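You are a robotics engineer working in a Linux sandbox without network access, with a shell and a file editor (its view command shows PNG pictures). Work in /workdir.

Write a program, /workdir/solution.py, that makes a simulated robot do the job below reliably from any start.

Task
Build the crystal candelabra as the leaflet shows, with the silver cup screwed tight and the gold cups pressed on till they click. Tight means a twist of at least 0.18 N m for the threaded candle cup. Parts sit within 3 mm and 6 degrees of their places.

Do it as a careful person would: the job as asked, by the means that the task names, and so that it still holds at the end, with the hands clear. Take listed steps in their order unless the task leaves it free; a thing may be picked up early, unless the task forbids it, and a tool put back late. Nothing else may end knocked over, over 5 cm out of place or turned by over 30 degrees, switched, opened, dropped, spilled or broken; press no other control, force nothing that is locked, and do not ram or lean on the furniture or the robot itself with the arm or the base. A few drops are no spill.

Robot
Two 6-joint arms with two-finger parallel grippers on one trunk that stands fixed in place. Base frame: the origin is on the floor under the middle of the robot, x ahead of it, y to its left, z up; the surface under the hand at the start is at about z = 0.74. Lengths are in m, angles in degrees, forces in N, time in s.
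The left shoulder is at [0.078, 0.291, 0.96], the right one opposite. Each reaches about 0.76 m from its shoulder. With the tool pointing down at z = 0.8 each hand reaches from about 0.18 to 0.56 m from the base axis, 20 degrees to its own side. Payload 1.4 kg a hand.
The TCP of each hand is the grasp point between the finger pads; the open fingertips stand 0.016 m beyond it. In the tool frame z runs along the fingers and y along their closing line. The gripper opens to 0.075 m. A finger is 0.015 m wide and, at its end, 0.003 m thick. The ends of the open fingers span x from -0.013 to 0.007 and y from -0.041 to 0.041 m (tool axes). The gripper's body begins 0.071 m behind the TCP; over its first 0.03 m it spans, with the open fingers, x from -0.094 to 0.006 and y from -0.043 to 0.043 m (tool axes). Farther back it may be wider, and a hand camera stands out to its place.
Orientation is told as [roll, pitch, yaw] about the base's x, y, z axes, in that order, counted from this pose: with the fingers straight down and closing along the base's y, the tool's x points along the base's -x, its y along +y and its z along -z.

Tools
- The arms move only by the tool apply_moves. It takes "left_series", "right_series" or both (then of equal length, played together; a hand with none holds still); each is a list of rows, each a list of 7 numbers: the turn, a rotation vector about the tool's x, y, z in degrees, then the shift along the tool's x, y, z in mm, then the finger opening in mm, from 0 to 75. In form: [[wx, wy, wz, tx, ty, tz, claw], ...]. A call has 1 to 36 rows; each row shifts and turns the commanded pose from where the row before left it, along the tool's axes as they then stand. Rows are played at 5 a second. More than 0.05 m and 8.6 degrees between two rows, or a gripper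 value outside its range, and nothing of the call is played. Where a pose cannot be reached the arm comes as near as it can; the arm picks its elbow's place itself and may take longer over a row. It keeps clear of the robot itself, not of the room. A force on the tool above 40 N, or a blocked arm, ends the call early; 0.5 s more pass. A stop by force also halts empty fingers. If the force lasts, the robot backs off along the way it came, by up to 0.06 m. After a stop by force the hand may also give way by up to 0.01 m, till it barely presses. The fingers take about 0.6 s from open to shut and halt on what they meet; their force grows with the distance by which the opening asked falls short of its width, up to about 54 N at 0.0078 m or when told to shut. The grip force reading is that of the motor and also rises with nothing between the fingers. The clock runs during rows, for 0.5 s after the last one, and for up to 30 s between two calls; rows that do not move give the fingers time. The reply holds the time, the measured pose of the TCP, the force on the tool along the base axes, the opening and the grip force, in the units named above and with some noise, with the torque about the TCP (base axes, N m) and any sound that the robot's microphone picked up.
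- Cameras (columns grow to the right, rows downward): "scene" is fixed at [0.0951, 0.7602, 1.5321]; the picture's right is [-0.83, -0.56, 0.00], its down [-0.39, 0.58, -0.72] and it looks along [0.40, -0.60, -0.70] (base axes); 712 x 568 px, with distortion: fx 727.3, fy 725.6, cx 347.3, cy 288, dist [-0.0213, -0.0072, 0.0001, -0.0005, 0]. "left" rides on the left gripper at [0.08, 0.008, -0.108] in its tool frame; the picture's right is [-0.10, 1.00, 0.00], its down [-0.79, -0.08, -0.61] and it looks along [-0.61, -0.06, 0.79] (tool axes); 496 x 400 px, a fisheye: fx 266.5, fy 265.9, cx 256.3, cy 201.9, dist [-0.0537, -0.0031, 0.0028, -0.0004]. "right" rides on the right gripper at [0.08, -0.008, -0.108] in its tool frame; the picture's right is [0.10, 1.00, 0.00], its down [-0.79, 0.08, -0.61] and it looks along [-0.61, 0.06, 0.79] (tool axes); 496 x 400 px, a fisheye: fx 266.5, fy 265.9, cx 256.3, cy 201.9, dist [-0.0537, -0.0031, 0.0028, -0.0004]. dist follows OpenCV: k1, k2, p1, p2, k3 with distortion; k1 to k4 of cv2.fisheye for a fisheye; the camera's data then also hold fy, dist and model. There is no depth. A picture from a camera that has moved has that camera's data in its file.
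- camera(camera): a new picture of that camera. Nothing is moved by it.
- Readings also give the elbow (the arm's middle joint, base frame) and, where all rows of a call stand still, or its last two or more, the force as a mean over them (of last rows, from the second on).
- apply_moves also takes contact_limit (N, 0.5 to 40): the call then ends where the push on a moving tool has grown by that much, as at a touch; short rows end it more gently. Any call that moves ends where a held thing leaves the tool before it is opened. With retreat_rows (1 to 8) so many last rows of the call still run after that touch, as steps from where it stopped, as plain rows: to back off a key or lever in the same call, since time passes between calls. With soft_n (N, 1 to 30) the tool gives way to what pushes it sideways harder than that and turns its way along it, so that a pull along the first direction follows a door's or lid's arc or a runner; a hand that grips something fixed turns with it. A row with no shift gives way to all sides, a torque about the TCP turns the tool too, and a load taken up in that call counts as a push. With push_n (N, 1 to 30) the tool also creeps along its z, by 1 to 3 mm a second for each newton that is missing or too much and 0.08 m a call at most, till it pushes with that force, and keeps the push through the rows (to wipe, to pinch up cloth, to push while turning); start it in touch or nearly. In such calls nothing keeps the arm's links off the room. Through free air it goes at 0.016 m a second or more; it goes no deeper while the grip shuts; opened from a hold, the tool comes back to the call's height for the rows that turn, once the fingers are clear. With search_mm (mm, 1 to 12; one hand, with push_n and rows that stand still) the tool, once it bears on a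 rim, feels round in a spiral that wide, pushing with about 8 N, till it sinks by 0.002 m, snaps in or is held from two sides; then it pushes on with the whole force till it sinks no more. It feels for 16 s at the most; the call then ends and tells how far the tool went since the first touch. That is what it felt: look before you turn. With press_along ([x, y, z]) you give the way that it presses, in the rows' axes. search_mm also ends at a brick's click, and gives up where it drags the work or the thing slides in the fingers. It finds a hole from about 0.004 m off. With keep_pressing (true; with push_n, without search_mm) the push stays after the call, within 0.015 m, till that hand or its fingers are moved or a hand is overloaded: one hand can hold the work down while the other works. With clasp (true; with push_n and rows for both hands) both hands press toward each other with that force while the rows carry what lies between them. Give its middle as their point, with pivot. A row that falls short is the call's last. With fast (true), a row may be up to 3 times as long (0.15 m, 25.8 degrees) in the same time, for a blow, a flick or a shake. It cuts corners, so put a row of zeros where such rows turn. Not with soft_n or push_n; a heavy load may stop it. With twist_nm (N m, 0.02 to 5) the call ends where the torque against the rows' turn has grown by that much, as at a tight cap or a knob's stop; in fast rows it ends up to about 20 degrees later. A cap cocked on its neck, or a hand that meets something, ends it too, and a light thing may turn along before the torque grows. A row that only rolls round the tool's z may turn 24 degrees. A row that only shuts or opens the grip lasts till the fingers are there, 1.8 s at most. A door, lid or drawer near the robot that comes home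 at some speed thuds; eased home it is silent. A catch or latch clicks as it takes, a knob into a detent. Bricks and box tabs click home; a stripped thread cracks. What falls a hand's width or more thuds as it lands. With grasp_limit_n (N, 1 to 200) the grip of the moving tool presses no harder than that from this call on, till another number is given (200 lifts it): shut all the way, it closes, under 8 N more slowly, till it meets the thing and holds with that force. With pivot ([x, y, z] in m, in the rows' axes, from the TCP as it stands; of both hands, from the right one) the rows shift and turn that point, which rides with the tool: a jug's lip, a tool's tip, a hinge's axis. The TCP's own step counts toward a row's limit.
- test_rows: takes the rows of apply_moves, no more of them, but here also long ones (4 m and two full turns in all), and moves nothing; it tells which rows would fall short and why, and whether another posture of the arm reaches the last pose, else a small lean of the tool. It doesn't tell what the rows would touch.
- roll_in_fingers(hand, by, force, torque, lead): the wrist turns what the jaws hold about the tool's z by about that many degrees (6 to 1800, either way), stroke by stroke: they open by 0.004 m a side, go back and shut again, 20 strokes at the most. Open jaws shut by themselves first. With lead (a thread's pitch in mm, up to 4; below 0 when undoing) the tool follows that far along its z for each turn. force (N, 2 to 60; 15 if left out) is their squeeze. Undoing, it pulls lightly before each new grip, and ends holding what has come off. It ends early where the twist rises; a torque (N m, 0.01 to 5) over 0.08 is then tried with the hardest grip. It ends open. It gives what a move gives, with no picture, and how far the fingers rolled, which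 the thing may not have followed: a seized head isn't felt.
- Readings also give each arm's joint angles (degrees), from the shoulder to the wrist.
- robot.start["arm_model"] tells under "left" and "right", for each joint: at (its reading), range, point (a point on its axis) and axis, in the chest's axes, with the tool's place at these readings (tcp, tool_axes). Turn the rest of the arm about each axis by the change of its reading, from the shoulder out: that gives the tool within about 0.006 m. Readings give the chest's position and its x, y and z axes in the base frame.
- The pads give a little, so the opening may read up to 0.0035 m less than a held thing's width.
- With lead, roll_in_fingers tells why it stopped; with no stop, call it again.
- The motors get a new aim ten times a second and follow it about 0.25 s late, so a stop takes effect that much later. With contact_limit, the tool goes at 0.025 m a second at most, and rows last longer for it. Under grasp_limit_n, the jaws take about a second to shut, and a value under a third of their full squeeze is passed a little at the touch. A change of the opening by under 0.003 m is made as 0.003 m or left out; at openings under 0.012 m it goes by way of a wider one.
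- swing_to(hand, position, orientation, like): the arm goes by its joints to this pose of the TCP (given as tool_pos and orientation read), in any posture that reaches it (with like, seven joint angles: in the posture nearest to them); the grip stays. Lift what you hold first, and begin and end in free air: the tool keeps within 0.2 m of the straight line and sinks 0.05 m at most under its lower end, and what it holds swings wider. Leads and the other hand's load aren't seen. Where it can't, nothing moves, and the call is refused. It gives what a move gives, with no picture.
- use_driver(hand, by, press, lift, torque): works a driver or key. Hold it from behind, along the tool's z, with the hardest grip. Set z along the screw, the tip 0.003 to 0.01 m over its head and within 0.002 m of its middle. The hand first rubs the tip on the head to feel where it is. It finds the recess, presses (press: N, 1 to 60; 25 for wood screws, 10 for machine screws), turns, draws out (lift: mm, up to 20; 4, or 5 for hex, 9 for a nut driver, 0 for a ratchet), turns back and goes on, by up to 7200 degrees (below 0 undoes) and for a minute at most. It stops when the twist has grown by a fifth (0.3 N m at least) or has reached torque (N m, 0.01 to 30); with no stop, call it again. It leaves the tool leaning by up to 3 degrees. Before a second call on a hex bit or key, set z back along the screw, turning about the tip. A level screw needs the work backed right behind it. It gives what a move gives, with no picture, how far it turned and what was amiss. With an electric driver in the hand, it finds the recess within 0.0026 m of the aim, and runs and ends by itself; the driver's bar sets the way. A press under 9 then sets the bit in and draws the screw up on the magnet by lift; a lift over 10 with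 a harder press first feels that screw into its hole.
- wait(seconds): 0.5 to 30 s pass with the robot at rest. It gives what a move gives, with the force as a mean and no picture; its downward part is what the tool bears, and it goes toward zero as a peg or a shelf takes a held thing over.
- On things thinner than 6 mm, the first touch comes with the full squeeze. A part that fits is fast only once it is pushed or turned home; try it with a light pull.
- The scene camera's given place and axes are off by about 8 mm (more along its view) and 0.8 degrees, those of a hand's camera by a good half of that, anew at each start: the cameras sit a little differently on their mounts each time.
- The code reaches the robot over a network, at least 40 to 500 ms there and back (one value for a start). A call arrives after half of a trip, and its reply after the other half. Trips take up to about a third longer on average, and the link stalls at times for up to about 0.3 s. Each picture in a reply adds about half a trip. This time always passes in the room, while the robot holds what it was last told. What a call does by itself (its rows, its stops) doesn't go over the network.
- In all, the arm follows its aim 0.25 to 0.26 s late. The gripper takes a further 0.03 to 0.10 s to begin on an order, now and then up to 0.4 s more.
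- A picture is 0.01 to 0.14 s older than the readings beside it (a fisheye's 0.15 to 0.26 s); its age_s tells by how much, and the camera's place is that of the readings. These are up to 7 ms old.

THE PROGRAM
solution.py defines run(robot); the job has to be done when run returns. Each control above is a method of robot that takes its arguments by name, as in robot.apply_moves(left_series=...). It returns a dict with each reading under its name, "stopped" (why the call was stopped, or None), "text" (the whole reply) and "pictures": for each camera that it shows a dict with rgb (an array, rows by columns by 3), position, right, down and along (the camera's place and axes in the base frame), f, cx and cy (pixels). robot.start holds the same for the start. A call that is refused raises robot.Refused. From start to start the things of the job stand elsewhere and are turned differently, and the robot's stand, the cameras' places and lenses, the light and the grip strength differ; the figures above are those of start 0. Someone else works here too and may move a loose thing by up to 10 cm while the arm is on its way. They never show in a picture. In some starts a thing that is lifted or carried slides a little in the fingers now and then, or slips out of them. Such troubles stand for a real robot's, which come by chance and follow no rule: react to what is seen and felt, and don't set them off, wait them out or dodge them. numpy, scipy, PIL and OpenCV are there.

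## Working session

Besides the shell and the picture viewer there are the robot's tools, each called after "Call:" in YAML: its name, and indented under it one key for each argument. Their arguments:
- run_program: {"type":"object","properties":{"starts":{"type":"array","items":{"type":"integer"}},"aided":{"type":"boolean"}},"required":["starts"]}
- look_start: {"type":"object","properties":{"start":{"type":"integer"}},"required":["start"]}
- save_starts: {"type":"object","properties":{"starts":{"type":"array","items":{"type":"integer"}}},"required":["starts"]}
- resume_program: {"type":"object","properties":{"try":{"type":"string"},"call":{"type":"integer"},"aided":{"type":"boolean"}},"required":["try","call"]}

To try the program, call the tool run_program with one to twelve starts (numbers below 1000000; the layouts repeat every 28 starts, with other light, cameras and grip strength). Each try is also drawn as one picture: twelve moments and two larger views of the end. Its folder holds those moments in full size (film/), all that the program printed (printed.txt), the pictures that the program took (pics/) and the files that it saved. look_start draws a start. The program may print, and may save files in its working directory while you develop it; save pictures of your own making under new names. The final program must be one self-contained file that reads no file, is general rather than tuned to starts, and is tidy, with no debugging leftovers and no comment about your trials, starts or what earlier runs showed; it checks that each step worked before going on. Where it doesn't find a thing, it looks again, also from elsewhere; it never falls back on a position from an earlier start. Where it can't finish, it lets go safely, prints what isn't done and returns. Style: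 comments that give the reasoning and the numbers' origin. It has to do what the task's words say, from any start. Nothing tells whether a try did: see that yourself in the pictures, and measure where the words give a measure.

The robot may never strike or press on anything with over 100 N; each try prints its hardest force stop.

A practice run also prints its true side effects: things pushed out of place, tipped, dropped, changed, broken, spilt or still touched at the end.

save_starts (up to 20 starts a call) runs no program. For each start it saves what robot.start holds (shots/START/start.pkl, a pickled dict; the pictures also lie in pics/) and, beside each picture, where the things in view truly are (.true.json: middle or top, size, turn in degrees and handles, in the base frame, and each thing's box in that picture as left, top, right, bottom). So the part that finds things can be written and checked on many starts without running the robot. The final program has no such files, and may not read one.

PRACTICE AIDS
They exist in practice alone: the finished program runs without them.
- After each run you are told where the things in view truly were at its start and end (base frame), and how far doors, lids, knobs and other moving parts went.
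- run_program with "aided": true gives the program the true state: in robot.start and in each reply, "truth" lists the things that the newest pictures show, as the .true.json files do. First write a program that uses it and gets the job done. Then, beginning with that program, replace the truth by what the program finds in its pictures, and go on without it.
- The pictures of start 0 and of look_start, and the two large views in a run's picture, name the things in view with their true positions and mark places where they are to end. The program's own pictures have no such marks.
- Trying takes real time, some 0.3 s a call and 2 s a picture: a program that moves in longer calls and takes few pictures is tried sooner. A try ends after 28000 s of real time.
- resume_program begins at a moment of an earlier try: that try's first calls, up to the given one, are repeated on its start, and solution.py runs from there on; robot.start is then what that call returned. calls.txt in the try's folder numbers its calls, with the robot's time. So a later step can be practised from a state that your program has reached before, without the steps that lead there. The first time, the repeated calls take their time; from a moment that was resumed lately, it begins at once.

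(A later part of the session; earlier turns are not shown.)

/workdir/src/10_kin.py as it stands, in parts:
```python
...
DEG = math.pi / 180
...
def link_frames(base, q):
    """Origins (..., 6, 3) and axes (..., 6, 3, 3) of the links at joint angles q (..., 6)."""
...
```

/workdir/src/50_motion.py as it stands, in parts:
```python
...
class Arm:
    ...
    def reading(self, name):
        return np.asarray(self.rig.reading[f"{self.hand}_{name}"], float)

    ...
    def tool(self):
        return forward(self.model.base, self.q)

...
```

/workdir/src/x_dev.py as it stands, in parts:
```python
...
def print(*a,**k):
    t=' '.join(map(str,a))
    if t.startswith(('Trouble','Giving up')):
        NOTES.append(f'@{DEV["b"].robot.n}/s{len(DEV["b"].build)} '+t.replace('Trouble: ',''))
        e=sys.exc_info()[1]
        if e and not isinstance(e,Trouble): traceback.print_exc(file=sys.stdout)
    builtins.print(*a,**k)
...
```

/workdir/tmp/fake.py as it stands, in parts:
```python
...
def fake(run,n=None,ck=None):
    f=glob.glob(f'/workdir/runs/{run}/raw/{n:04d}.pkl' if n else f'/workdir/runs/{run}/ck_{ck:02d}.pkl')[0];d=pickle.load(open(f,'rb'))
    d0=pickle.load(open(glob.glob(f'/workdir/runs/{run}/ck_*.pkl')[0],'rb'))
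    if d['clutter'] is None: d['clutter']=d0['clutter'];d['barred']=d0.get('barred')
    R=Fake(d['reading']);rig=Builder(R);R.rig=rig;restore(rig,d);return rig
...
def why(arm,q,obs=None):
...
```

```bash
cd /workdir; cat src/50_motion.py
```

```text
# ======================================================================================
# Keeping clear of things, and moving an arm
# ======================================================================================

JOINT_LEVERS = np.array([0.5, 0.5, 0.45, 0.25, 0.2, 0.14])  # about how far the hand is from each axis
WIDE_OPEN = 75 * MM


class Obstacles:
    """Surface dots to keep clear of, sorted into cells so that most can be ruled out at once."""

    def __init__(self, dots):
        dots = np.concatenate([[(0, 0, -1.0)], *dots])
        cells, index, self.counts = np.unique(np.floor(dots / (16 * MM)) @ [1, 1e3, 1e6],
                                              return_inverse=True, return_counts=True)
        self.dots, self.firsts = dots[np.argsort(index)], np.cumsum(self.counts) - self.counts
        low, high = np.minimum.reduceat(self.dots, self.firsts), np.maximum.reduceat(self.dots, self.firsts)
        self.centres, self.radii = (low + high) / 2, norm(high - low) / 2

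    def gap(self, body, within):
        """The body's distance from the dots at each of its poses, told only up to `within`."""
        poses = body.pose[...]
        gaps, middles, reach = np.full(len(poses.p), within), poses @ body.shape.middle, body.shape.radius + within
        beyond = np.maximum(middles.min(0, initial=9) - self.centres, self.centres - middles.max(0, initial=-9)).max(1)
        cells = np.nonzero(beyond < self.radii + reach)[0]
        pose, cell = np.nonzero(cdist(middles, self.centres[cells]) < self.radii[cells] + reach)
        cell = cells[cell]
        rough = body.shape.distance(poses[pose].local(self.centres[cell]))
        np.minimum.at(gaps, pose, rough + self.radii[cell])
        near = (rough - self.radii[cell] < gaps[pose]) & (gaps[pose] > 0)
        pose, cell = pose[near], cell[near]
        counts = self.counts[cell]
        dot = np.repeat(self.firsts[cell] - np.cumsum(counts) + counts, counts) + np.arange(counts.sum())
        pose = np.repeat(pose, counts)
        np.minimum.at(gaps, pose, body.shape.distance(poses[pose].local(self.dots[dot])))
        return gaps


def height(body):
    """How far the body's lowest point is above the table."""
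    return body.pose.p[..., 2] + (body.pose.R[..., 2, :] @ body.shape.hull.T).min(-1) - TABLE


def off_trunk(body):
    """How far a body is from where the controller would hold it off the robot itself.

    It keeps about 0.025 m from a bench (x up to 0.153, z up to 0.855) and from the arms' stands on
    that (0.054 m round each first axis, z up to 1.005).
    """
    corners = body.pose.p[..., None, :] + body.shape.corners @ body.pose.R.swapaxes(-1, -2)
    x, z = corners[..., 0], corners[..., 2]
    stand = np.hypot(np.maximum(from_shoulder(corners) - 0.054, 0), np.maximum(z - 1.005, 0))
    return np.minimum(np.hypot(np.maximum(x - 0.153, 0), np.maximum(z - 0.855, 0)), stand).min(-1) - 0.022


def ways_out(tool):
    """Directions in which an open hand may leave what stands between its fingers."""
    level = unit(tool.axis * [1, 1, 0] - 0.01 * tool.R[:, 0])
    return unit(np.array([-tool.axis, UP - tool.axis, UP, -level, 0.3 * UP - level]))


def joint_line(a, b, step):
    """Postures from a (left out) to b, so that no part of the arm moves much more than a step between two."""
    count = max(1, math.ceil(norm((b - a) * JOINT_LEVERS) / step))
    return a + (b - a) * (np.arange(1, count + 1) / count)[:, None]


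class Arm:
    """One arm in true coordinates, with the part that it holds."""

    def __init__(self, rig, hand):
        self.rig, self.hand, self.model = rig, hand, ArmModel(hand)
        self.aim, self.claw = self.read, WIDE_OPEN
        # The part in the fingers, its pose in the tool frame, the grip that was meant, and the gap that it gave.
        self.held = self.in_hand = self.grip = self.width = None
        self.load = NO_LOAD  # what the command makes up for
        self.shunned = np.zeros((0, 6))  # postures in which the present step has failed

    @property
    def other(self):
        return self.rig.arms[OTHER[self.hand]]

    def reading(self, name):
        return np.asarray(self.rig.reading[f"{self.hand}_{name}"], float)

    @property
    def read(self):
        """The tool's pose as the motors tell it."""
        roll, pitch, yaw = self.reading("orientation") * DEG
        return Pose(about(2, yaw) @ about(1, pitch) @ about(0, roll) @ np.diag([-1.0, 1, -1]), self.reading("tool_pos"))

    @property
    def q(self):
        """The true joint angles."""
        read = inverse(self.model.stated, self.read)
        return self.model.true_joints(read, self.model.torque(read, self.load))

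    @property
    def tool(self):
        return forward(self.model.base, self.q)

    @property
    def gap(self):
        return float(self.reading("finger_gap"))

    def joints(self, tool):
        return inverse(self.model.base, tool)

    def bodies(self, q=None, gap=None, cargo=None):
        """Fingers, palm, camera, links and any cargo (a body in the tool frame), now or at the given postures."""
        q = self.q if q is None else q
        origins, axes = link_frames(self.model.base, q)
        links = [Body(shape, Pose(axes[..., k, :, :], origins[..., k, :])) for k, shape in LINK_SHAPES.items()]
        gap = gap if gap is not None else self.gap if self.held else self.claw
        tool = forward(self.model.base, q)
        return gripper(self.hand, tool, gap) + links + ([Body(cargo.shape, tool @ cargo.pose)] if cargo else [])

    def clearance(self, q, obstacles, gap=None, cargo=None, within=0.03, table=True):
        """For each posture, how far the arm and its cargo are from table, trunk and obstacles."""
        bodies = self.bodies(q, gap, cargo)
        clear = np.minimum.reduce([height(body) for body in bodies if table] + [np.full(len(q), within)]
                                  + [off_trunk(body) for body in bodies[:4] + bodies[6:]])
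        for body in bodies:
            live = np.nonzero(clear > 0)[0]
            clear[live] = np.minimum(clear[live], obstacles.gap(Body(body.shape, body.pose[live]), within))
        return clear

    @property
    def cargo(self):
        return self.held and Body(self.held.shape, self.in_hand)

    def has_room(self, q, obstacles, margin):
        """Whether the arm can take all of these postures, and keeps a margin from things in them."""
        q = q.reshape(-1, 6)
        return self.model.slack(q).min() > 1 * DEG and self.clearance(q, obstacles, cargo=self.cargo).min() > margin

    def route(self, goal, obstacles, margin=18 * MM):
        """A free way to a posture: straight if it can be, else over a roadmap whose legs are checked on demand."""
        if self.model.slack(goal) < -0.5 * DEG:
            raise NoWay(f"out of reach of the {self.hand} arm")
        ends = np.array([self.q, goal])
        room = self.clearance(ends, obstacles, cargo=self.cargo)
        room -= 0.3 * np.abs(room)

        def free(q):
            # Near an end that is itself close to something, the margin is only built up gradually.
            need = (room + cdist(q * JOINT_LEVERS, ends * JOINT_LEVERS) ** 2 / 1.5).min(1)
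            return self.clearance(q, obstacles, cargo=self.cargo, within=margin) >= np.minimum(need, margin)

        nodes, random = ends, np.random.default_rng(0)
        blocked, known = {}, set()
        for spread in (0, 0.15, 0.3, 0.6):
            if spread:  # more postures, scattered round the straight way and rather above it
                more = ends[0] + (ends[1] - ends[0]) * random.uniform(-0.1, 1.1, (150, 1)).clip(0, 1)
                more += random.normal(0, spread, more.shape) - np.array([0, 1, 0.5, -1, 0, 0]) * spread
                # The way out of a tight place is mostly straight back or up.
                for tool in (forward(self.model.base, end) for end in ends if len(nodes) == 2):
                    out = ways_out(tool)[:, None] * np.array([0.03, 0.06, 0.11])[:, None]
                    more = np.r_[self.joints(tool.shifted(np.r_[out.reshape(-1, 3), out[:, 2] + 0.1 * UP])), more]
                more = more[self.model.slack(more) > 1 * DEG]
                nodes = np.r_[nodes, more[free(more)][:80]]
            cost, hands = cdist(nodes * JOINT_LEVERS, nodes * JOINT_LEVERS) + 0.05, forward(self.model.base, nodes).p
            legs, news = hands - hands[:, None], list(blocked.items())
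            for _ in range(80):
                # Legs that take the hand past a place where another leg was blocked are tried later.
                for (i, k), place in news:
                    share = np.clip((legs * (place - hands)[:, None]).sum(2) / (norm(legs) ** 2 + 1e-9), 0, 1)
                    cost += 0.08 * np.exp(-(norm((hands - place)[:, None] + share[..., None] * legs) / 0.04) ** 2)
                    cost[i, k] = cost[k, i] = np.inf
                before, path = dijkstra(cost, indices=1, return_predecessors=True)[1], [0]
                if before[0] < 0:
                    break
                while path[-1] != 1:
                    path.append(before[path[-1]])
                for leg in zip(path, path[1:]):
                    if leg not in known:
                        line = joint_line(nodes[leg[0]], nodes[leg[1]], 12 * MM)
                        if len(hits := line[~free(line)]):
                            news = [(leg, forward(self.model.base, hits[len(hits) // 2]).p)]
                            blocked.update(news)
                            break
                    known.add(leg)
                else:
                    return nodes[path]
        if margin > 5 * MM:  # the calibrated arm is good to some 3 mm
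            return self.route(goal, obstacles, 0.45 * margin)
        raise NoWay(f"no free way for the {self.hand} arm")

    def rows(self, aims):
        """Rows that take the commanded pose through these poses."""
        claw = float(np.clip(self.claw, 0, WIDE_OPEN) / MM)
        return [[*np.r_[rotvec(last.R.T @ aim.R) / DEG, last.local(aim.p) / MM].tolist(), claw]
                for last, aim in zip([self.aim] + aims, aims)]

    def play(self, aims, **options):
        """Command these poses in turn; returns why the move was stopped, if it was."""
        for some in (aims[first:first + 36] for first in range(0, len(aims), 36)):  # a call takes 36 rows
            stopped = self.rig.call("apply_moves", **{f"{self.hand}_series": self.rows(some)}, **options)
            if not stopped and "out of reach" in self.rig.reading["text"]:
                stopped = "held back by its reach"
            self.aim = self.command(self.q, self.load) if stopped else some[-1]
            if stopped and self.held:
                self.rig.call("wait", seconds=1)  # if the part is gone, the fingers shut meanwhile
            self.rig.check_hands()
            if stopped:
                return stopped
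        return None

    def command(self, q, load):
        """What to ask of the soft joints so that they come to rest at q under this load."""
        lead = load_torque(self.model.base, q, load) / STIFFNESS
        return forward(self.model.stated, self.model.read_joints(q, load) - lead)

    @property
    def lag(self):
        """How far the tool trails its command for other reasons than its load: friction, or a touch."""
        return self.aim.minus(self.command(self.q, self.load))

    def follow(self, nodes):
        """Travel through these postures, at some two thirds of what a row may do."""
        # The commanded pose is only known by adding up rows; on average it has no lag.
        self.aim = self.aim.plus(-0.3 * self.lag)
        legs = [joint_line(a, b, 2 * MM) for a, b in zip(nodes, nodes[1:])]
        corners = np.cumsum([len(leg) for leg in legs]) - 1
        dense, aims, last = self.command(np.concatenate(legs), self.load), [], self.aim
        for k in range(corners[-1] + 1):
            move = dense[k].minus(last)
            if k in corners or norm(move[:3]) > 7 * DEG or norm(move[3:]) > 35 * MM:
                aims.append(last := dense[k])
        if stopped := self.play(aims + [last]):
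            raise Trouble(f"the {self.hand} arm was {stopped}")

    def line(self, start, goal, step=10 * MM):
        """Postures on the straight line from one tool pose (left out) to another."""
        move = goal.minus(start)
        count = max(1, math.ceil(norm(move[3:]) / step), math.ceil(norm(move[:3]) / (5 * DEG)))
        return self.joints(start.plus(move * (np.arange(1, count + 1) / count)[:, None]))

    def glide(self, goal, step=10 * MM, load=None):
        """Move the tool straight to a pose, keeping its present lag; a new load is taken up first."""
        lag, load, aims = self.lag, self.load if load is None else load, []
        ramp = int(norm(load[:3] - self.load[:3]) / 3)  # 3 N a row
        for k in range(ramp):
            force = self.load[:3] + (load[:3] - self.load[:3]) * (k + 1) / (ramp + 1)
            aims.append(self.command(self.q, np.r_[force, load[3:]]).plus(lag))
        q = self.line(self.tool, goal, step)
        if self.model.slack(q).min() < -1 * DEG:
            raise Trouble(f"out of reach of the {self.hand} arm")
        line, self.load = self.command(q, load).plus(lag), load
        return self.play(aims + [line[k] for k in [*range(len(q)), -1]])

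    def settle(self, goal, within=1 * MM, tries=3):
        """Work off what friction has left of a move."""
        for _ in range(tries):
            if norm(goal.p - self.tool.p) < within:
                break
            self.glide(goal)

    def weight(self, share=1.0):
        """The load of the part in the fingers."""
        weight, middle = WEIGHTS[self.held.shape]
        return np.r_[-UP * weight * share, self.in_hand @ (UP * middle * MM)]

    def relax(self):
        """Stop pressing on whatever the hand touches."""
        self.play([self.command(self.q, self.load)])

    def set_claw(self, opening, **options):
        self.claw = opening
        return self.play([self.aim], **options)
```

```bash
cd /workdir; cat src/60_rig.py src/64_handle.py
```

```text
# ======================================================================================
# The robot with what it knows of the table
# ======================================================================================

TALL = (FOOT, CANDLE_BLOCK)  # what an arm could run into if it had been moved


class Part(Body):
    """A thing of the kit."""

    def __init__(self, shape, pose=None, host=None):
        super().__init__(shape, pose)
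        self.host, self.built = host, False  # the thing that bears it, and whether it is in its final place
        self.place, self.fast = None, False  # where that is on the host, and whether it is pressed or screwed on
        self.score, self.misses = 0.35, 0  # how well its edges showed when it was found, and how often it was missed
        self.home = None  # the pose and the host that it had before it was taken or missed
        self.riders = []  # while it is lost: what it bears, and where

    def __str__(self):
        return self.shape.name

    def veil(self):
        """Dots as high as a tall thing stands, over all the places that it may have been moved to (0.1 m away)."""
        top = max((place @ part.shape.hull)[:, 2].max() for part, place in self.riders + [(self, placed(0 * UP))])
        dots = grid(*[np.arange(-0.3, 0.3, 0.015)] * 2, [0]).reshape(-1, 3)
        return dots[norm(dots) < 0.13 + 0.1 * bool(self.riders)] + np.r_[self.pose.p[:2], TABLE + top]


class Rig:
    """The two arms, the things whose places are known, and those that are lost."""

    def __init__(self, robot):
        self.robot, self.reading = robot, robot.start
        self.arms = {hand: Arm(self, hand) for hand in HANDS}
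        self.parts, self.lost = [], []
        self.clutter = np.zeros((0, 3))  # surface dots of all else that stands on the table
        self.heard, self.at_rest = "", False
        self.attempt = None  # the arm and the posture last chosen for a grip
        self.random = np.random.default_rng(0)  # one stream for all searches, so that a second try differs

    def call(self, control, **arguments):
        """Use a control of the robot and keep its readings; returns why it was stopped, if it was."""
        try:
            self.reading = getattr(self.robot, control)(**arguments)
        except self.robot.Refused as refusal:
            raise Trouble(f"a move was refused ({refusal})") from refusal
        self.heard, self.at_rest = self.heard + str(self.reading.get("heard", "")), control == "wait"
        return self.reading["stopped"]

    def check_hands(self):
        """Carry the held parts along with the hands; fingers that have shut have lost theirs."""
        for arm in self.arms.values():
            if part := arm.held:
                part.pose = arm.tool @ arm.in_hand
                if arm.gap < 3 * MM:
                    arm.held = None
                    self.lose(part)
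                    raise Slip(f"the {part} slipped out of the {arm.hand} hand")

    def rest(self):
        """Let the arms stop creeping, since a picture is up to 0.26 s older than the readings that place it."""
        if not self.at_rest:
            if self.call("wait", seconds=0.5):  # a stop makes the measured pose the commanded one
                for arm in self.arms.values():
                    arm.aim = arm.command(arm.q, arm.load)
            self.check_hands()

    def picture(self, arm):
        self.rest()
        data = self.robot.camera(camera=arm.hand)["pictures"][arm.hand]
        return Picture(data, arm.model, arm.gap, arm.other.bodies(), arm.load)

    def others(self, *parts):
        return [part for part in self.parts if part not in parts]

    def family(self, part):
        """The part with all that sits on it."""
        return [part] + [member for child in self.parts if child.host is part for member in self.family(child)]

    def lose(self, part):
        """Count a part, with all that it bears, as no longer known."""
        family = self.family(part)
        part.riders = [(rider, part.pose.inv() @ rider.pose) for rider in family[1:]]
        self.parts, self.lost = self.others(*family), self.lost + [part]

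    def regain(self, part, pose, host=None):
        """Count a lost part as found at this pose."""
        part.pose, part.host = pose, host
        for rider, place in part.riders:
            rider.pose = pose @ place
        self.parts += [part] + [rider for rider, _ in part.riders]
        self.lost.remove(part)
        self.clutter = self.clutter[part.distance(self.clutter) > 15 * MM]

    def obstacles(self, arm=None, but=(), more=()):
        """What stands on the table and, for a given arm, the other arm too."""
        bodies = self.others(*but, *[a.held for a in self.arms.values()]) + list(more)
        if arm:
            bodies += arm.other.bodies() + [part for part in [arm.other.held] if part and part not in but]
        return Obstacles([self.clutter] + self.veils() + [body.dots() for body in bodies])

    def veils(self):
        return [part.veil() for part in self.lost if part.pose and part.shape in TALL]

    def park(self, arm):
        """Take an arm to its own side, high over the table and clear of the work."""
        side = SIDE[arm.hand]
        rest = arm.joints(Pose(attitude(10 * DEG * side, 25 * DEG), [0.33, 0.38 * side, 1.03]))
        if np.abs(arm.q - rest).max() > 3 * DEG:
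            arm.follow(arm.route(rest, self.obstacles(arm)))

    def make_way(self, arm, postures):
        """The other arm steps aside if it is in the way of these postures."""
        near = Obstacles([body.dots() for body in arm.other.bodies()])
        gap = min(near.gap(body, 0.03).min() for body in arm.bodies(postures, cargo=arm.cargo))
        if gap < 0.02 and not arm.other.held:
            self.park(arm.other)

    def travel(self, arm, q):
        if np.isfinite(q).all():
            self.make_way(arm, joint_line(arm.q, q, 0.03))
        arm.follow(arm.route(q, self.obstacles(arm)))

    def face(self, arm, spot, merit, far, hiding=(), spots=None, keep_off=(), count=10000):
        """Take an arm to the best of many random places from which its camera sees a spot.

        `merit` rates the directions toward the camera and `far` bounds its distance. The bodies in `hiding`
        must leave most of `spots` in sight, and the arm stays clear of those in `keep_off` too.
        """
        random = self.random
        out = unit(random.normal(size=(count, 3)))
        out[:, 2] = np.abs(out[:, 2]) * 1.15 - 0.15
        out, distance = unit(out), random.uniform(*far, count)
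        # The spot is to lie in the half of the picture that the fingers leave free.
        tilt = about(0, random.uniform(8, 26, count) * DEG) @ about(1, random.uniform(-35, 35, count) * DEG)
        down = unit(np.cross(out, random.normal(size=(count, 3))))
        R = np.stack([np.cross(down, -out), down, -out], -1) @ tilt.swapaxes(1, 2)
        q = arm.joints(Pose(R, spot + out * distance[:, None]) @ arm.model.mount.inv())
        cost = strain(arm, q) - merit(out) + 6 * distance + 0.5 * np.nan_to_num(norm((q - arm.q) * JOINT_LEVERS))
        order = np.argsort(cost)[:np.isfinite(cost).sum()]
        obstacles, spots, failed = self.obstacles(arm, more=keep_off), np.array([spot] if spots is None else spots), []
        for some in (order[first:first + 25] for first in range(0, len(order), 25)):
            for k in some[arm.clearance(q[some], obstacles, cargo=arm.cargo) > 22 * MM]:
                new = len(failed) < 4 and all(norm((q[k] - other) * JOINT_LEVERS) > 0.15 for other in failed)
                if new and hidden(spots, spot + out[k] * distance[k], hiding).mean() < 0.3:
                    try:
                        return self.travel(arm, q[k])
                    except NoWay:
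                        failed.append(q[k])
        if count > 10000:
            raise Trouble(f"the {arm.hand} camera has no view of the work")
        return self.face(arm, spot, merit, (far[0], 1.4 * far[1]), hiding, spots, keep_off, 60000)


# ======================================================================================
# Taking parts, passing them from hand to hand and setting them down
# ======================================================================================

SQUEEZE = {FOOT: 60, CROSS_ARM: 60}  # N; 20 holds any of the light parts
SPARE = 12 * MM  # by how much the fingers open to let a part go: 6 mm a side clears it in spite of the arm's errors
RUN_UP = 32 * MM  # from how far the second hand comes onto a part: twice what the fingertips stand beyond the TCP
# Places on the mat where a part may be set down.
SPARE_SPOTS = grid(np.arange(0.28, 0.58, 0.02), np.arange(-0.56, 0.57, 0.02), [0.0]).reshape(-1, 3)


def meetings(giver, tool, width, puts, least):
    """Ways for the other hand to take over a part that is held at `tool` (in the part's frame): cost, grip, tool pose.

    The fingers of the two hands stay at least this far apart.
    """
    hand, found = Obstacles([body.dots() for body in gripper(giver.hand, tool, width + 2 * MM)]), []
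    for put in puts:
        tools = spun(SPINS[::18] if put.part.shape is CROSS_ARM else SPINS) @ put.grip.tool
        clear = np.full(len(tools.p), 9 * MM)
        for back in np.array([0, 0.25, 0.55, 1]) * RUN_UP:
            bodies = gripper(giver.other.hand, tools.shifted(-tools.axis * back), put.grip.width + SPARE)
            for body, margin in zip(bodies, np.array([0, 0, 10, 10]) * MM):
                if len(live := np.nonzero(clear > least)[0]):
                    gaps = hand.gap(Body(body.shape, body.pose[live]), 9 * MM + margin) - margin
                    clear[live] = np.minimum(clear[live], gaps)
        costs = put.cost + 1.5 * crowding(clear, least)
        found += [(cost, put.grip, tools[k]) for k, cost in enumerate(costs) if np.isfinite(cost)]
    return sorted(found, key=lambda meeting: meeting[0])


class Handler(Surveyor):
    """Moves parts about."""

    def __init__(self, robot):
        super().__init__(robot)
        self.ghost = []  # the candelabra as it is going to stand

    def take(self, reach):
        """Pick a part up, looking on the way whether it is still there and where just."""
        arm, part, planned = reach.arm, reach.part, reach.part.pose
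        gripped, self.attempt = reach.tool @ reach.grip.spot, (arm, arm.joints(reach.tool))

        def tool(offset):
            return reach.tool.shifted(part.pose @ planned.local(gripped) - gripped + UP * reach.lift + offset)

        # The first look is from higher up, where the hand would not meet a thing that has been moved.
        arm.claw, lookout = reach.opening, reach.way + UP * 60 * MM
        roomy = arm.has_room(arm.joints(tool(lookout)), self.obstacles(), 8 * MM)
        for offset in [lookout] * bool(roomy) + [reach.way]:
            self.travel(arm, arm.joints(tool(offset)))
            pictures = [self.picture(arm)]
            if self.mind_tall(pictures):
                raise Surprise("something tall has been moved")
            if self.confirm(part, pictures) is False:
                self.miss(part.host or part)
                raise Surprise(f"the {part} is no longer where it was")
        if norm(part.middle - planned @ part.shape.middle) > 7 * MM or norm(part.pose.minus(planned)[:3]) > 9 * DEG:
            raise Surprise(f"the {part} does not lie quite as was thought")
        arm.settle(tool(reach.way / 2), 2 * MM, 1)
        arm.glide(tool(0))
        arm.settle(tool(0), 1.2 * MM)
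        # On a slope the hand comes down while the fingers close, so that the lower one skims the table.
        for share in np.linspace(0, 1, 1 + math.ceil(reach.lift / (1.5 * MM)))[1:]:
            # Under 12 mm the gripper would first open wider.
            arm.claw = max(reach.opening + (reach.grip.width - reach.opening) * share, 12.5 * MM)
            arm.glide(tool(-UP * reach.lift * share))
        part.home = part.pose, part.host
        if not self.close_on(arm, part, reach.grip):
            self.lose(part)
            # A pinch that fails has at least turned the part, so the same posture may do next time.
            failure = Trouble if reach.grip.square else Surprise
            raise failure(f"the fingers shut to {arm.gap / MM:.1f} mm on the {part}")
        part.host = None
        up = arm.tool.shifted(UP * 30 * MM)
        arm.glide(up if arm.model.slack(arm.joints(up)) > 0 else arm.tool.shifted(reach.way), load=arm.weight())

    def close_on(self, arm, part, grip):
        """Shut the fingers; True if they hold the part as was meant."""
        arm.set_claw(0, grasp_limit_n=SQUEEZE.get(part.shape, 20))
        # The opening reads up to 3.5 mm less than the part's width; in a pinch any part of it will do.
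        if not (-4 * MM < arm.gap - grip.width < 2.5 * MM if grip.square else arm.gap > 4 * MM):
            return False
        held = arm.tool.inv() @ part.pose
        if arm.gap < grip.width + 10 * MM:
            # The pads square the part up and centre it.
            y, place = np.eye(3)[1], held @ grip.place
            across = held.R @ grip.tool.R[:, 1] if part.shape is CROSS_ARM else unit(y - held.axis * held.axis[1])
            if part.shape is CROSS_ARM:
                place = min([held @ (grip.place * [s, s, 1]) for s in (1, -1)], key=norm)
            held = held.turned(swing(across * np.sign(across[1]), y), place).shifted(-y * place[1])
        arm.held, arm.in_hand, arm.grip, arm.width = part, held, grip, arm.gap
        self.check_hands()
        return True

    def held_guess(self, arm, loose=1.0):
        """The part in the fingers can slide between the pads and swivel about the closing line."""
        sizes = np.r_[1 * DEG, 2 * DEG * loose, 1 * DEG, 1.5 * MM * loose, 0.7 * MM, 1.5 * MM * loose]
        return Guess([arm.held], np.kron(np.eye(2), arm.tool.R) * sizes, arm.tool @ arm.grip.spot)

    def see_held(self, arm, pictures):
        """Find how the part sits in the fingers; if it does not show where it should, it may have slid far."""
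        part, others, both = arm.held, self.others(arm.held), len(pictures) > 1
        # The hand's own camera (the first picture) tells little about how far off the part is. So the other
        # one counts double, and is tried at several distances.
        sight, pictures = unit(part.middle - (arm.tool @ arm.model.mount).p), pictures + pictures[1:]

        def attempt(farther, loose, count):
            part.pose = (arm.tool @ arm.in_hand).shifted(sight * farther * MM)
            search(self.held_guess(arm, loose), pictures, others, count)
            guess = self.held_guess(arm)
            fit([guess], pictures, others, play=2 if both else 0.3)
            return (guess.score - 0.13 - 0.015 * loose) * guess.seen, guess.score, part.pose

        finds = [attempt(farther, 1.5, 800) for farther in (0, 4, -4, 8)] if both else [attempt(0, 1, 600)]
        if max(score for _, score, _ in finds) < (0.4 if both else 0.25):
            finds.append(attempt(0, 4, 4000))
        _, _, part.pose = max(finds, key=lambda find: find[0])
        arm.in_hand = arm.tool.inv() @ part.pose

    def let_go(self, arm):
        """Let what is under the part take its weight, and open the fingers."""
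        if norm(arm.load[:3]) > 1:
            arm.glide(arm.tool, load=arm.weight(0))
        arm.held = None
        arm.set_claw(min(arm.gap + SPARE, WIDE_OPEN))

    def back_off(self, arm, far=35 * MM):
        """Draw the open hand out along whichever line leaves most room."""
        tool, obstacles = arm.tool, self.obstacles(arm)
        ways = ways_out(tool) * far
        q = arm.joints(tool.shifted(ways[:, None] * np.array([0.2, 0.45, 0.7, 1])[:, None]))
        reach, room = (arm.model.slack(q) > 0).all(1), np.full(len(ways), -1.0)
        clear = arm.clearance(q[reach].reshape(-1, 6), obstacles).reshape(-1, 4)
        room[reach] = np.log(np.maximum(clear / (0.1 * MM), 1)).sum(1)  # the narrowest places count most
        arm.glide(tool.shifted(ways[np.argmax(room)]), load=NO_LOAD)

    def meeting_place(self, giver, puts):
        """How the other hand can best take over: the giver's posture, the new grip, and its pose on the part."""
        taker, part, random, count = giver.other, giver.held, self.random, 40000
        options = meetings(giver, giver.in_hand.inv(), giver.gap, puts, 2.2 * MM)[:60]
        if not options:
            raise Trouble(f"no room for a second hand on the {part}")
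        # Try the part in many places and attitudes in front of the chest; low ones are better, should it fall.
        costs, grips, on_part = zip(*options)
        which = random.integers(len(options), size=count)
        place = random.uniform([0.3, -0.25, 0.84], [0.52, 0.25, 1.08], (count, 3))
        heading, (lean, bank) = random.normal(-SIDE[taker.hand] * 50, 40, count), random.uniform(0, 120, (2, count))
        tools = Pose(attitude(heading * DEG, lean * DEG, (2 * bank - 120) * DEG), place)
        takes, nears = taker.joints(tools), taker.joints(tools.shifted(-tools.axis * RUN_UP))
        gives = giver.joints(tools @ Pose.stack(on_part)[which].inv() @ giver.in_hand.inv())
        cost = (np.array(costs)[which] + 2 * strain(taker, takes) + 2 * strain(taker, nears) + strain(giver, gives)
                + 4 * place[:, 2] + 0.1 * np.nan_to_num(takes[:, 4:] ** 2 + gives[:, 4:] ** 2).sum(1)
                + 0.5 * np.nan_to_num(norm((gives - giver.q) * JOINT_LEVERS)))
        for built in self.parts:  # nor should it fall on the work
            cost += 0.2 * built.built * (norm(place[:, :2] - built.middle[:2]) < 0.09)
        obstacles, order = self.obstacles(), np.argsort(cost)[:min(800, np.isfinite(cost).sum())]
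        clear = np.minimum(taker.clearance(nears[order], obstacles),
                           giver.clearance(gives[order], obstacles, cargo=giver.cargo))
        for k in order[clear > 25 * MM]:
            links = Obstacles([body.dots() for body in giver.bodies(gives[k])[4:]])
            if taker.clearance(np.array([takes[k], nears[k]]), links).min() > 20 * MM:
                return gives[k], grips[which[k]], on_part[which[k]]
        raise Trouble(f"no place to hand the {part} over")

    def hand_over(self, giver, puts):
        """Pass the held part to the other hand, which takes it with the grip of one of `puts`."""
        taker, part = giver.other, giver.held
        posture, grip, local = self.meeting_place(giver, puts)
        self.travel(giver, posture)
        taker.claw, tool = grip.width + SPARE, part.pose @ local
        self.travel(taker, taker.joints(tool.shifted(-tool.axis * RUN_UP)))
        self.see_held(giver, [self.picture(giver), self.picture(taker)])
        tool = part.pose @ local
        taker.glide(tool.shifted(-tool.axis * RUN_UP / 2))
        taker.glide(tool)
        taker.settle(tool, 1.2 * MM)
        if not self.close_on(taker, part, grip):
            raise Trouble(f"the second hand shut to {taker.gap / MM:.1f} mm on the {part}")
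        giver.held = None
        giver.set_claw(giver.gap + 10 * MM)
        self.back_off(giver)
        taker.glide(taker.tool, load=taker.weight())
        self.see_held(taker, [self.picture(taker), self.picture(giver)])

    def carry(self, arm, tool):
        """Bring the held part to a pose just over the table: on a straight line and low if there is room."""
        obstacles = self.obstacles()
        for lift in np.array([0, 35, 60]) * MM:
            corners = [arm.tool, arm.tool.shifted(UP * lift), tool.shifted(UP * (lift + 25 * MM))]
            q = np.concatenate([arm.line(a, b) for a, b in zip(corners, corners[1:])])
            if arm.has_room(q[len(q) // 10:], obstacles, 8 * MM) and arm.has_room(q, obstacles, 1.5 * MM):
                self.make_way(arm, q)
                for corner in corners[1 + (not lift):]:
                    arm.glide(corner, 20 * MM)
                break
        else:
            self.travel(arm, arm.joints(tool.shifted(UP * 30 * MM)))
        arm.glide(tool, 6 * MM)
        arm.settle(tool, 1.5 * MM, 2)

    def spot_costs(self, arm):
        """How well suited each spare spot is for the held part: in the open, in easy reach, not far to go."""
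        bodies = self.others(arm.held) + self.ghost
        dots = thin_out(np.concatenate([self.clutter] + [body.dots() for body in bodies]), 12 * MM)
        # A leaning hand needs the more room beside a thing the taller that is.
        room = (cdist(SPARE_SPOTS[:, :2], dots[:, :2]) - np.minimum(0.6 * (dots[:, 2] - TABLE), 60 * MM)).min(1)
        room -= min(arm.held.shape.radius, 40 * MM)
        return (4 * np.maximum(1 - room / (50 * MM), 0) ** 2 + ((from_shoulder(SPARE_SPOTS) - 0.38) / 0.12) ** 2
                + 2 * norm((SPARE_SPOTS - arm.held.middle)[:, :2]))

    def set_down(self, arm, rests=None, site=None, askew=0):
        """Put the held part on the table, at a site or a spare spot, resting in one of the given ways or as it can."""
        part, random, count = arm.held, self.random, 20000
        if rests is None:
            tilts = [tilt + askew for tilt in RESTS[part.shape] if tilt in (0, *LAID_OUT[part.shape])]
            rests = [resting(part.shape, tilt * DEG, 0) @ spun(spin)
                     for tilt in tilts for spin in (SPINS if tilt else [0])]
        spots, cost = (SPARE_SPOTS, self.spot_costs(arm)) if site is None else (site[None] * [1, 1, 0], np.zeros(1))
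        which = random.choice(np.argsort(cost)[:150], count)
        poses = Pose(about(2, random.uniform(0, 2 * math.pi, count)), spots[which])
        poses = poses @ Pose.stack(rests)[random.integers(len(rests), size=count)]
        tools, opening = poses @ arm.in_hand.inv(), np.full(count, min(arm.gap + SPARE, WIDE_OPEN))
        lift = np.maximum(FLOOR - finger_height(tools, opening), 0.5 * MM)
        trip = np.nan_to_num(norm((arm.joints(tools) - arm.q) * JOINT_LEVERS))
        cost = cost[which] + (lift / (4 * MM)) ** 2 + 0.5 * trip  # by `lift` it would have to fall
        obstacles, tools = self.obstacles(), tools.shifted(UP * lift[:, None])
        if site is None:
            some = np.argsort(cost + strain(arm, arm.joints(tools)))[:1500]
            cost[np.setdiff1d(np.arange(count), some)] = np.inf
            gaps = self.obstacles(more=self.ghost).gap(Body(part.shape, poses[some]), 20 * MM)
            cost[some] += crowding(gaps - 11 * MM)
        best = ranked(arm, tools, cost, opening, obstacles, putting=True)
        if not best and site is None and askew < 60:  # it sits awry in the fingers, so just an edge is to touch
            return self.set_down(arm, askew=askew + 20)
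        if not best:
            raise Trouble(f"no room to set the {part} down")
        _, k, _ = best[0]
        self.attempt = arm, arm.joints(tools[k])
        self.carry(arm, tools[k])
        self.let_go(arm)
        part.pose = poses[k].shifted((part.middle - poses[k] @ part.shape.middle) * [1, 1, 0])
        self.back_off(arm)
        if site is None:  # it may roll
            part.home = part.pose, None
            self.lose(part)

    def easiest(self, part, obstacles):
        """The cheapest square grip of either hand on a part, if there is one."""
        costs = {grip: grip.cost for grip in grips_of(part.shape)}
        return cheapest(reach for arm in self.arms.values() for reach in reaches(arm, part, costs, obstacles))

    def fetch(self, part):
        """Move a part that lies awkwardly, or in the way, to a spare spot; False if no hand can get hold of it."""
        obstacles = self.obstacles()
        reach = self.easiest(part, obstacles)
        if part.shape in PINCHES and (not reach or reach.cost > 2.5):
            near = min(self.arms.values(), key=lambda arm: norm(arm.model.base.p - part.middle))
            reach = cheapest([reach, pinch(near, part, obstacles, self.random)])
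        if not reach:
            return False
        self.take(reach)
        # It is put down just as it lay, so it does not matter how exactly it sits in the fingers.
        lay = part.pose.shifted(np.r_[-part.middle[:2], (reach.tool.p - reach.arm.tool.p)[2]])
        self.set_down(reach.arm, None if part.home[1] else [lay])
        self.restock([part.middle])
        return True
```

```bash
cd /workdir; cat src/32_parts.py; cat tmp/fake.py tmp/lg.sh; tmp/lg.sh 051_start41 120 160 f | cut -c1-260 | head -90
```

```text
# The kit's parts, each upright as in the leaflet with its lowest point at the origin. The sections
# (mm) are fitted to close-up pictures of the parts, good to about 0.3 mm.

def bead(radius, height):
    """A faceted ball with flat ends and a bore."""
    end, belt = (0.52 * radius, 0), (0.87 * radius, 0.2 * height)
    half = [(4.4, 0), end, belt]
    return Lathe(half + [(radius, height / 2)] + [(r, height - z) for r, z in half[::-1]])


def cup(stem, bore):
    """A candle cup on a stem of this length."""
    return Lathe([(bore, 0), (9, 0), (9, stem), (14.5, stem + 5), (14.5, stem + 27), (12.5, stem + 27),
                  (11, stem + 22), (11, stem + 5), (0, stem + 5), (0, stem + 2), (3.8, stem + 2), (3.8, 1.5)])


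ROD_TOP = 170
FOOT = Shape("foot", [Lathe([(0, 0), (66, 0), (66, 9.5), (61.5, 12.7), (20, 19.3), (14, 26), (0, 26)]),
                      Lathe([(0, 20), (3.6, 20), (3.6, ROD_TOP - 1.7), (2.4, ROD_TOP), (0, ROD_TOP)])], 4)
LARGE_BALL = Shape("large ball", [bead(21, 34)])
SMALL_BALL = Shape("small ball", [bead(18, 30)])
RING = Shape("spacer ring", [Lathe([(5.7, 0), (10.5, 0), (14, 2.2), (14, 11.8), (10.5, 14), (5.7, 14), (4.4, 12),
                                    (4.4, 2)])])
DISH = Shape("drip dish", [Lathe([(5.5, 0), (24.5, 0), (27, 3), (27, 12), (23.5, 12), (23.5, 4), (5.5, 4)])])
DROP = Shape("drop", [Lathe([(0, 0), (4.2, 13), (4, 47), (8, 47), (8, 57), (5, 60), (3.5, 60), (2.5, 62.5),
                             (0, 62.5)])], 2)
GOLD_CUP = Shape("gold cup", [cup(8, 5.3)])
SILVER_CUP = Shape("silver cup", [cup(14, 4.4)])
CANDLE = Shape("candle", [Lathe([(0, 0), (10.2, 0), (10.2, 89), (1.5, 89), (4, 95), (0, 106)])])
# The cross arm has a post with a peg at either end, and four eyes for the drops.
POST = [(0, 0), (12.8, 0), (12.8, 10), (7.3, 15), (7.3, 19), (12, 25), (12, 28), (3.9, 28), (3.9, 39.5), (2.3, 42),
        (0, 42)]
POSTS = np.array([(120, 0, 0), (-120, 0, 0)])
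EYES = np.array([(60, 0, 0), (-60, 0, 0), (0, 60, 0), (0, -60, 0)])
CROSS_ARM = Shape("cross arm", [
    Lathe([(5.6, 0), (14, 0), (14, 16), (5.6, 16), (4.4, 14), (4.4, 2)]), *[Lathe(POST, at) for at in POSTS],
    *[Lathe([(6.2, 0), (10.5, 0), (10.5, 10), (6.2, 10)], at) for at in EYES],
    *[Convex.box((s * a, s * b), (-5.3, 5.3), (0, 10)) for s in (1, -1) for a, b in ((11, 53), (67, 110))],
    *[Convex.box((-5.3, 5.3), (s * 11, s * 53), (0, 10)) for s in (1, -1)]])
# The two wooden blocks that belong to the kit's packing: an empty one, and the one that the candles stand in.
EMPTY_BLOCK = Shape("empty block", [Convex.box((-100, 100), (-22, 22), (0, 56))], 5)
CANDLE_BLOCK = Shape("candle block", [Convex.box((-95, 95), (-27, 27), (0, 26))], 5)
CANDLE_HOLES = np.array([(-62, 0, 5), (0, 0, 5), (62, 0, 5)])

# Weight (N) and the height of its middle (mm), from the arm's lag with the part in hand.
WEIGHTS = {FOOT: (13.5, 9), LARGE_BALL: (0.8, 17), SMALL_BALL: (0.5, 15), RING: (0.4, 7), DISH: (0.3, 4),
           DROP: (0.2, 47), GOLD_CUP: (0.5, 16), SILVER_CUP: (0.5, 20), CANDLE: (0.25, 42), CROSS_ARM: (3.0, 8)}

# The gripper in the tool frame (mm), carved from pictures that each hand took of the other. A finger
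# is given with its pad at y = 0, as rows of height, back edge, front edge and thickness.
FINGER_ROWS = (((16, -2, 7, 3), (0, -17.5, 7.3, 6.5)), ((0, -17.5, 7.3, 6.5), (-40, -64, 8, 23), (-55, -90, 8, 29)),
               ((-55, -90, 8, 29), (-70, -90, 8, 29)))
FINGERS = [Shape("finger", [Convex([(x, s * y, z) for z, back, front, thick in rows for x in (back, front)
                                    for y in (0, thick)]) for rows in FINGER_ROWS], 5) for s in (1, -1)]
PALM = Shape("palm", [Convex.box((-95, 7), (-44, 44), (-88, -69)), Convex.box((-95, -35), (-44, 44), (-69, -56)),
                      Lathe([(0, -205), (31, -205), (31, -84), (0, -84)], (-44, 0, 0))], 8)
CAMERA = {hand: Shape("camera", [Convex.box((74, 101), np.array([-13, 13]) + 8 * side, (-134, -107)),
                                 Convex.box((-15, 76), np.array([-5, 5]) + 8 * side, (-126, -114))], 6)
          for hand, side in SIDE.items()}


def gripper(hand, tool, gap):
    """The bodies of a hand at a tool pose, fingers first."""
    half = tool.R[..., 1] * np.asarray(gap)[..., None] / 2
    fingers = [Body(shape, tool.shifted(side * half)) for shape, side in zip(FINGERS, (1, -1))]
    return fingers + [Body(PALM, tool), Body(CAMERA[hand], tool)]


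# Generous hulls of the upper arm, the forearm and the wrist, each in its link's axes (mm).
LINK_SHAPES = {1: Shape("upper arm", [Convex.box((-40, 40), (-48, 48), (-40, 304))], 15),
               2: Shape("forearm", [Convex([(x + a, y, z + b) for x, z in ((0, 0), (50, 60), (245, 60))
                                            for a in (-36, 36) for b in (-36, 36) for y in (-40, 40)])], 12),
               3: Shape("wrist", [Convex.box((-30, 108), (-36, 36), (-34, 82))], 10)}

from lib import *
import lib
class Fake:
    """tracks perfectly; no pictures"""
    class Refused(Exception): pass
    def __init__(s,reading): s.start=dict(reading);s.n=0;s.rig=None;s.rows=0
    def apply_moves(s,**kw):
        r=dict(s.rig.reading);s.n+=1
        for h in HANDS:
            if rows:=kw.get(h+'_series'):
                a=s.rig.arms[h];P=a.aim;s.rows+=len(rows)
                for row in rows: P=P@Pose(turn(np.array(row[:3])*DEG),np.array(row[3:6])*MM)
                q=inverse(a.model.stated,P)
                if np.isnan(q).any(): print('NAN command');continue
                P=forward(a.model.stated,q+load_torque(a.model.base,q,a.load)/STIFFNESS)
                r[h+'_tool_pos']=P.p;r[h+'_orientation']=Rotation.from_matrix(P.R@np.diag([-1.,1,-1])).as_euler('xyz',degrees=True)
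                r[h+'_finger_gap']=rows[-1][6]*MM if rows[-1][6] else (a.width if a.held else getattr(s,'next_gap',0))
        r.update(stopped=None,text='');return r
    def wait(s,**kw): return s.rig.reading
def fake(run,n=None,ck=None):
    f=glob.glob(f'/workdir/runs/{run}/raw/{n:04d}.pkl' if n else f'/workdir/runs/{run}/ck_{ck:02d}.pkl')[0];d=pickle.load(open(f,'rb'))
    d0=pickle.load(open(glob.glob(f'/workdir/runs/{run}/ck_*.pkl')[0],'rb'))
    if d['clutter'] is None: d['clutter']=d0['clutter'];d['barred']=d0.get('barred')
    R=Fake(d['reading']);rig=Builder(R);R.rig=rig;restore(rig,d);return rig
NAMES_=['finger','finger','palm','camera','upper','fore','wrist','cargo']
def why(arm,q,obs=None):
    rig=arm.rig;bodies=arm.bodies(q)+([Body(arm.held.shape,forward(arm.model.base,q)@arm.in_hand)] if arm.held else [])
    out=[]
    things=[(str(p),p.dots()) for p in rig.parts if p is not arm.held]+[('o.'+n,b.dots()) for n,b in zip(NAMES_,arm.other.bodies())]+[('clutter',rig.clutter)]
    for n,b in zip(NAMES_,bodies):
        out+=[(round(float(b.distance(d).min())/MM,1),n,t) for t,d in things]+[(round(float(height(b))/MM,1),n,'table')]
        if n not in('upper','fore'): out.append((round(float(off_trunk(b))/MM,1),n,'trunk'))
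    return sorted(out)[:3],'slack',round(float(arm.model.slack(q))/DEG,1)
#!/bin/bash
# lg.sh RUN from to [f]: log lines between two call numbers (f: with the fits)
python3 - "$@" <<'P'
import sys,re,glob
run,a,b=sys.argv[1],int(sys.argv[2]),int(sys.argv[3]);n=0
for l in open(glob.glob(f'/workdir/runs/{run}/printed.txt')[0]):
    m=re.match(r'\s*(?:fit@)?\[(\d+)',l)
    if m: n=int(m[1])
    if a<=n<=b and not re.search(r'(apply_moves|wait): stops so far: \d+, the hardest at \d+ N$',l.strip()) and l.strip() and (len(sys.argv)>4 or 'fit@' not in l) and 'checkpoint' not in l: print(l.rstrip()[:230])
P
   fit@[120] candle block s=0.00 n=0 d=[0. 0. 0.] r=[0. 0. 0.]
   fit@[120] foot s=0.00 n=0 d=[0. 0. 0.] r=[0. 0. 0.]
   fit@[120] drop s=0.34 n=193 d=[1.   0.51 0.  ] r=[ 0.    0.   -0.07]
   fit@[123] candle block s=0.00 n=0 d=[0. 0. 0.] r=[0. 0. 0.]
   fit@[123] foot s=0.00 n=0 d=[0. 0. 0.] r=[0. 0. 0.]
   fit@[123] drop s=0.38 n=231 d=[0.16 0.26 0.  ] r=[ 0.    0.   -0.21]
[128] closed True 15.0 lag [-1.95 -0.31 -1.35]
[129] SETDOWN drop
[133] set down [0.43 0.52 0.79]
[133] LOOKNEAR [0.46 0.54 0.75] ['drop']
   fit@[137, 140, 143] large ball s=0.51 n=676 d=[ 0.82 -0.31  0.  ] r=[0. 0. 0.]
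   fit@[137, 140, 143] drop s=0.41 n=540 d=[ 0.83 -0.42  0.  ] r=[ 0.    0.   -0.22]
[143] regain drop [0.46 0.54 0.75] [-0.88 -0.47  0.1 ] 0.41
[143] still lost []
[143] TAKE drop at [0.36 0.03] left cost 0.4 pitch 78 z52 spot [1.  9.5] lean 7 lift 0.0
   fit@[146] candle block s=0.71 n=488 d=[-1.04  1.19  0.  ] r=[0.   0.   0.69]
   fit@[146] foot s=0.54 n=162 d=[-0.16 -0.21  0.  ] r=[0. 0. 0.]
   fit@[146] drop s=0.34 n=213 d=[-0.45  0.5   0.  ] r=[0.  0.  0.2]
   fit@[149] candle block s=0.67 n=594 d=[0.95 1.8  0.  ] r=[0.   0.   0.83]
   fit@[149] foot s=0.31 n=93 d=[ 0.15 -0.58  0.  ] r=[0. 0. 0.]
   fit@[149] drop s=0.38 n=277 d=[1.22 0.51 0.  ] r=[0.   0.   0.24]
   [150] apply_moves: the left forearm leant on something, up to 15 N
   [151] apply_moves: the left forearm leant on something, up to 28 N
   [152] apply_moves: the left forearm leant on something, up to 40 N | hardest press of base, trunk or arm so far: 40 N | stops so far: 1 | stopped in row 4 (left hand): the arm was blocked (forearm on something outside); the com
   [153] apply_moves: the left forearm leant on something, up to 25 N | hardest press of base, trunk or arm so far: 40 N | stops so far: 1
   [154] apply_moves: the left forearm leant on something, up to 38 N | hardest press of base, trunk or arm so far: 40 N | stops so far: 1
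   [155] apply_moves: the left forearm leant on something, up to 39 N | hardest press of base, trunk or arm so far: 40 N | stops so far: 1
[155] closed False 0.0 lag [-35.61  26.94 -13.02]
Trouble: the fingers shut to 0.0 mm on the drop.
[155] RECOVER False
Trouble: a move was refused (row 1 steps farther than a row can; nothing moved).
[155] RECOVER False
Trouble: a move was refused (row 1 steps farther than a row can; nothing moved).
[155] RECOVER False
Trouble: a move was refused (row 1 steps farther than a row can; nothing moved).
[155] RECOVER False
Trouble: a move was refused (row 1 steps farther than a row can; nothing moved).
[155] RECOVER False
Trouble: a move was refused (row 1 steps farther than a row can; nothing moved).
[155] RECOVER False
Trouble: a move was refused (row 1 steps farther than a row can; nothing moved).
[155] RECOVER False
Trouble: a move was refused (row 1 steps farther than a row can; nothing moved).
Giving up: too many tries have failed.
Trouble: a move was refused (row 1 steps farther than a row can; nothing moved).
[155] RECOVER False
Trouble: a move was refused (row 1 steps farther than a row can; nothing moved).
[155] RECOVER False
Trouble: a move was refused (row 1 steps farther than a row can; nothing moved).
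Giving up: too many tries have failed.
Not done: 1 x foot, 2 x large ball, 1 x spacer ring, 1 x cross arm, 4 x drop, 1 x small ball, 3 x drip dish, 1 x silver cup, 2 x gold cup, 3 x candle
END steps 0 calls 155 t 243.8 cpu 111
@155/s0 the fingers shut to 0.0 mm on the drop.
@155/s0 a move was refused (row 1 steps farther than a row can; nothing moved).
@155/s0 a move was refused (row 1 steps farther than a row can; nothing moved).
@155/s0 a move was refused (row 1 steps farther than a row can; nothing moved).
@155/s0 a move was refused (row 1 steps farther than a row can; nothing moved).
@155/s0 a move was refused (row 1 steps farther than a row can; nothing moved).
@155/s0 a move was refused (row 1 steps farther than a row can; nothing moved).
@155/s0 a move was refused (row 1 steps farther than a row can; nothing moved).
@155/s0 Giving up: too many tries have failed.
@155/s0 a move was refused (row 1 steps farther than a row can; nothing moved).
@155/s0 a move was refused (row 1 steps farther than a row can; nothing moved).
@155/s0 a move was refused (row 1 steps farther than a row can; nothing moved).
@155/s0 Giving up: too many tries have failed.
```

```bash
cd /workdir; export OMP_NUM_THREADS=1 OPENBLAS_NUM_THREADS=1; ls runs/051_start41 runs/051_start41/film; sed -n 140,160p runs/051_start41/calls.txt | cut -c1-400; cd tmp; cat > a1.py <<'E'
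from fake import *
rig=fake('051_start41',149)
arm=rig.arms['left']
print(np.round(arm.q/DEG,1), arm.tool.p, rig.reading['left_elbow'])
print(why(arm,arm.q))
for p in rig.parts: print(p, np.round(p.middle,3))
o,ax=link_frames(arm.model.base,arm.q)
print(np.round(o,3))
print('other', rig.arms['right'].tool.p)
E
python3 a1.py
```

```text
runs/051_start41:
calls.txt
ck_00.pkl
dbg
film
film.png
pics
printed.txt
raw
solution.py

runs/051_start41/film:
00_0s.png
01_20s.png
02_31s.png
03_49s.png
04_67s.png
05_86s.png
06_96s.png
07_119s.png
08_144s.png
09_196s.png
10_220s.png
11_245s.png
140 217.0 s camera
141 219.5 s apply_moves
142 220.6 s wait
143 220.7 s camera
144 229.4 s apply_moves
145 230.5 s wait
146 230.6 s camera
147 232.0 s apply_moves
148 233.2 s wait
149 233.2 s camera
150 234.9 s apply_moves
151 236.3 s apply_moves
152 237.9 s apply_moves
153 239.6 s apply_moves
154 241.0 s apply_moves
155 243.8 s apply_moves
[-36.   56.  -24.7  64.8  -4.1 -31.2] [0.39 0.03 0.8 ] [0.2511, 0.1598, 1.1111]
([(12.5, 'wrist', 'foot'), (15.4, 'finger', 'foot'), (25.9, 'finger', 'drop')], 'slack', 20.6)
empty block [0.55 0.31 0.77]
candle block [ 0.56 -0.25  0.75]
candle [ 0.55 -0.31  0.8 ]
candle [ 0.56 -0.25  0.8 ]
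candle [ 0.57 -0.19  0.8 ]
foot [ 0.53 -0.03  0.82]
cross arm [0.31 0.28 0.76]
drip dish [ 0.31 -0.09  0.75]
drip dish [ 0.3  -0.32  0.75]
drip dish [ 0.29 -0.2   0.75]
small ball [0.68 0.31 0.76]
spacer ring [0.22 0.06 0.75]
large ball [0.55 0.13 0.76]
large ball [0.36 0.52 0.76]
gold cup [ 0.39 -0.28  0.75]
drop [0.45 0.46 0.75]
drop [0.36 0.03 0.75]
drop [0.45 0.22 0.75]
silver cup [ 0.38 -0.13  0.75]
gold cup [ 0.39 -0.05  0.75]
drop [0.46 0.54 0.75]
[[0.07 0.3  0.96]
 [0.08 0.29 0.96]
 [0.26 0.16 1.11]
 [0.45 0.02 1.03]
 [0.45 0.02 0.96]
 [0.45 0.02 0.96]]
other [ 0.33 -0.38  1.03]
```

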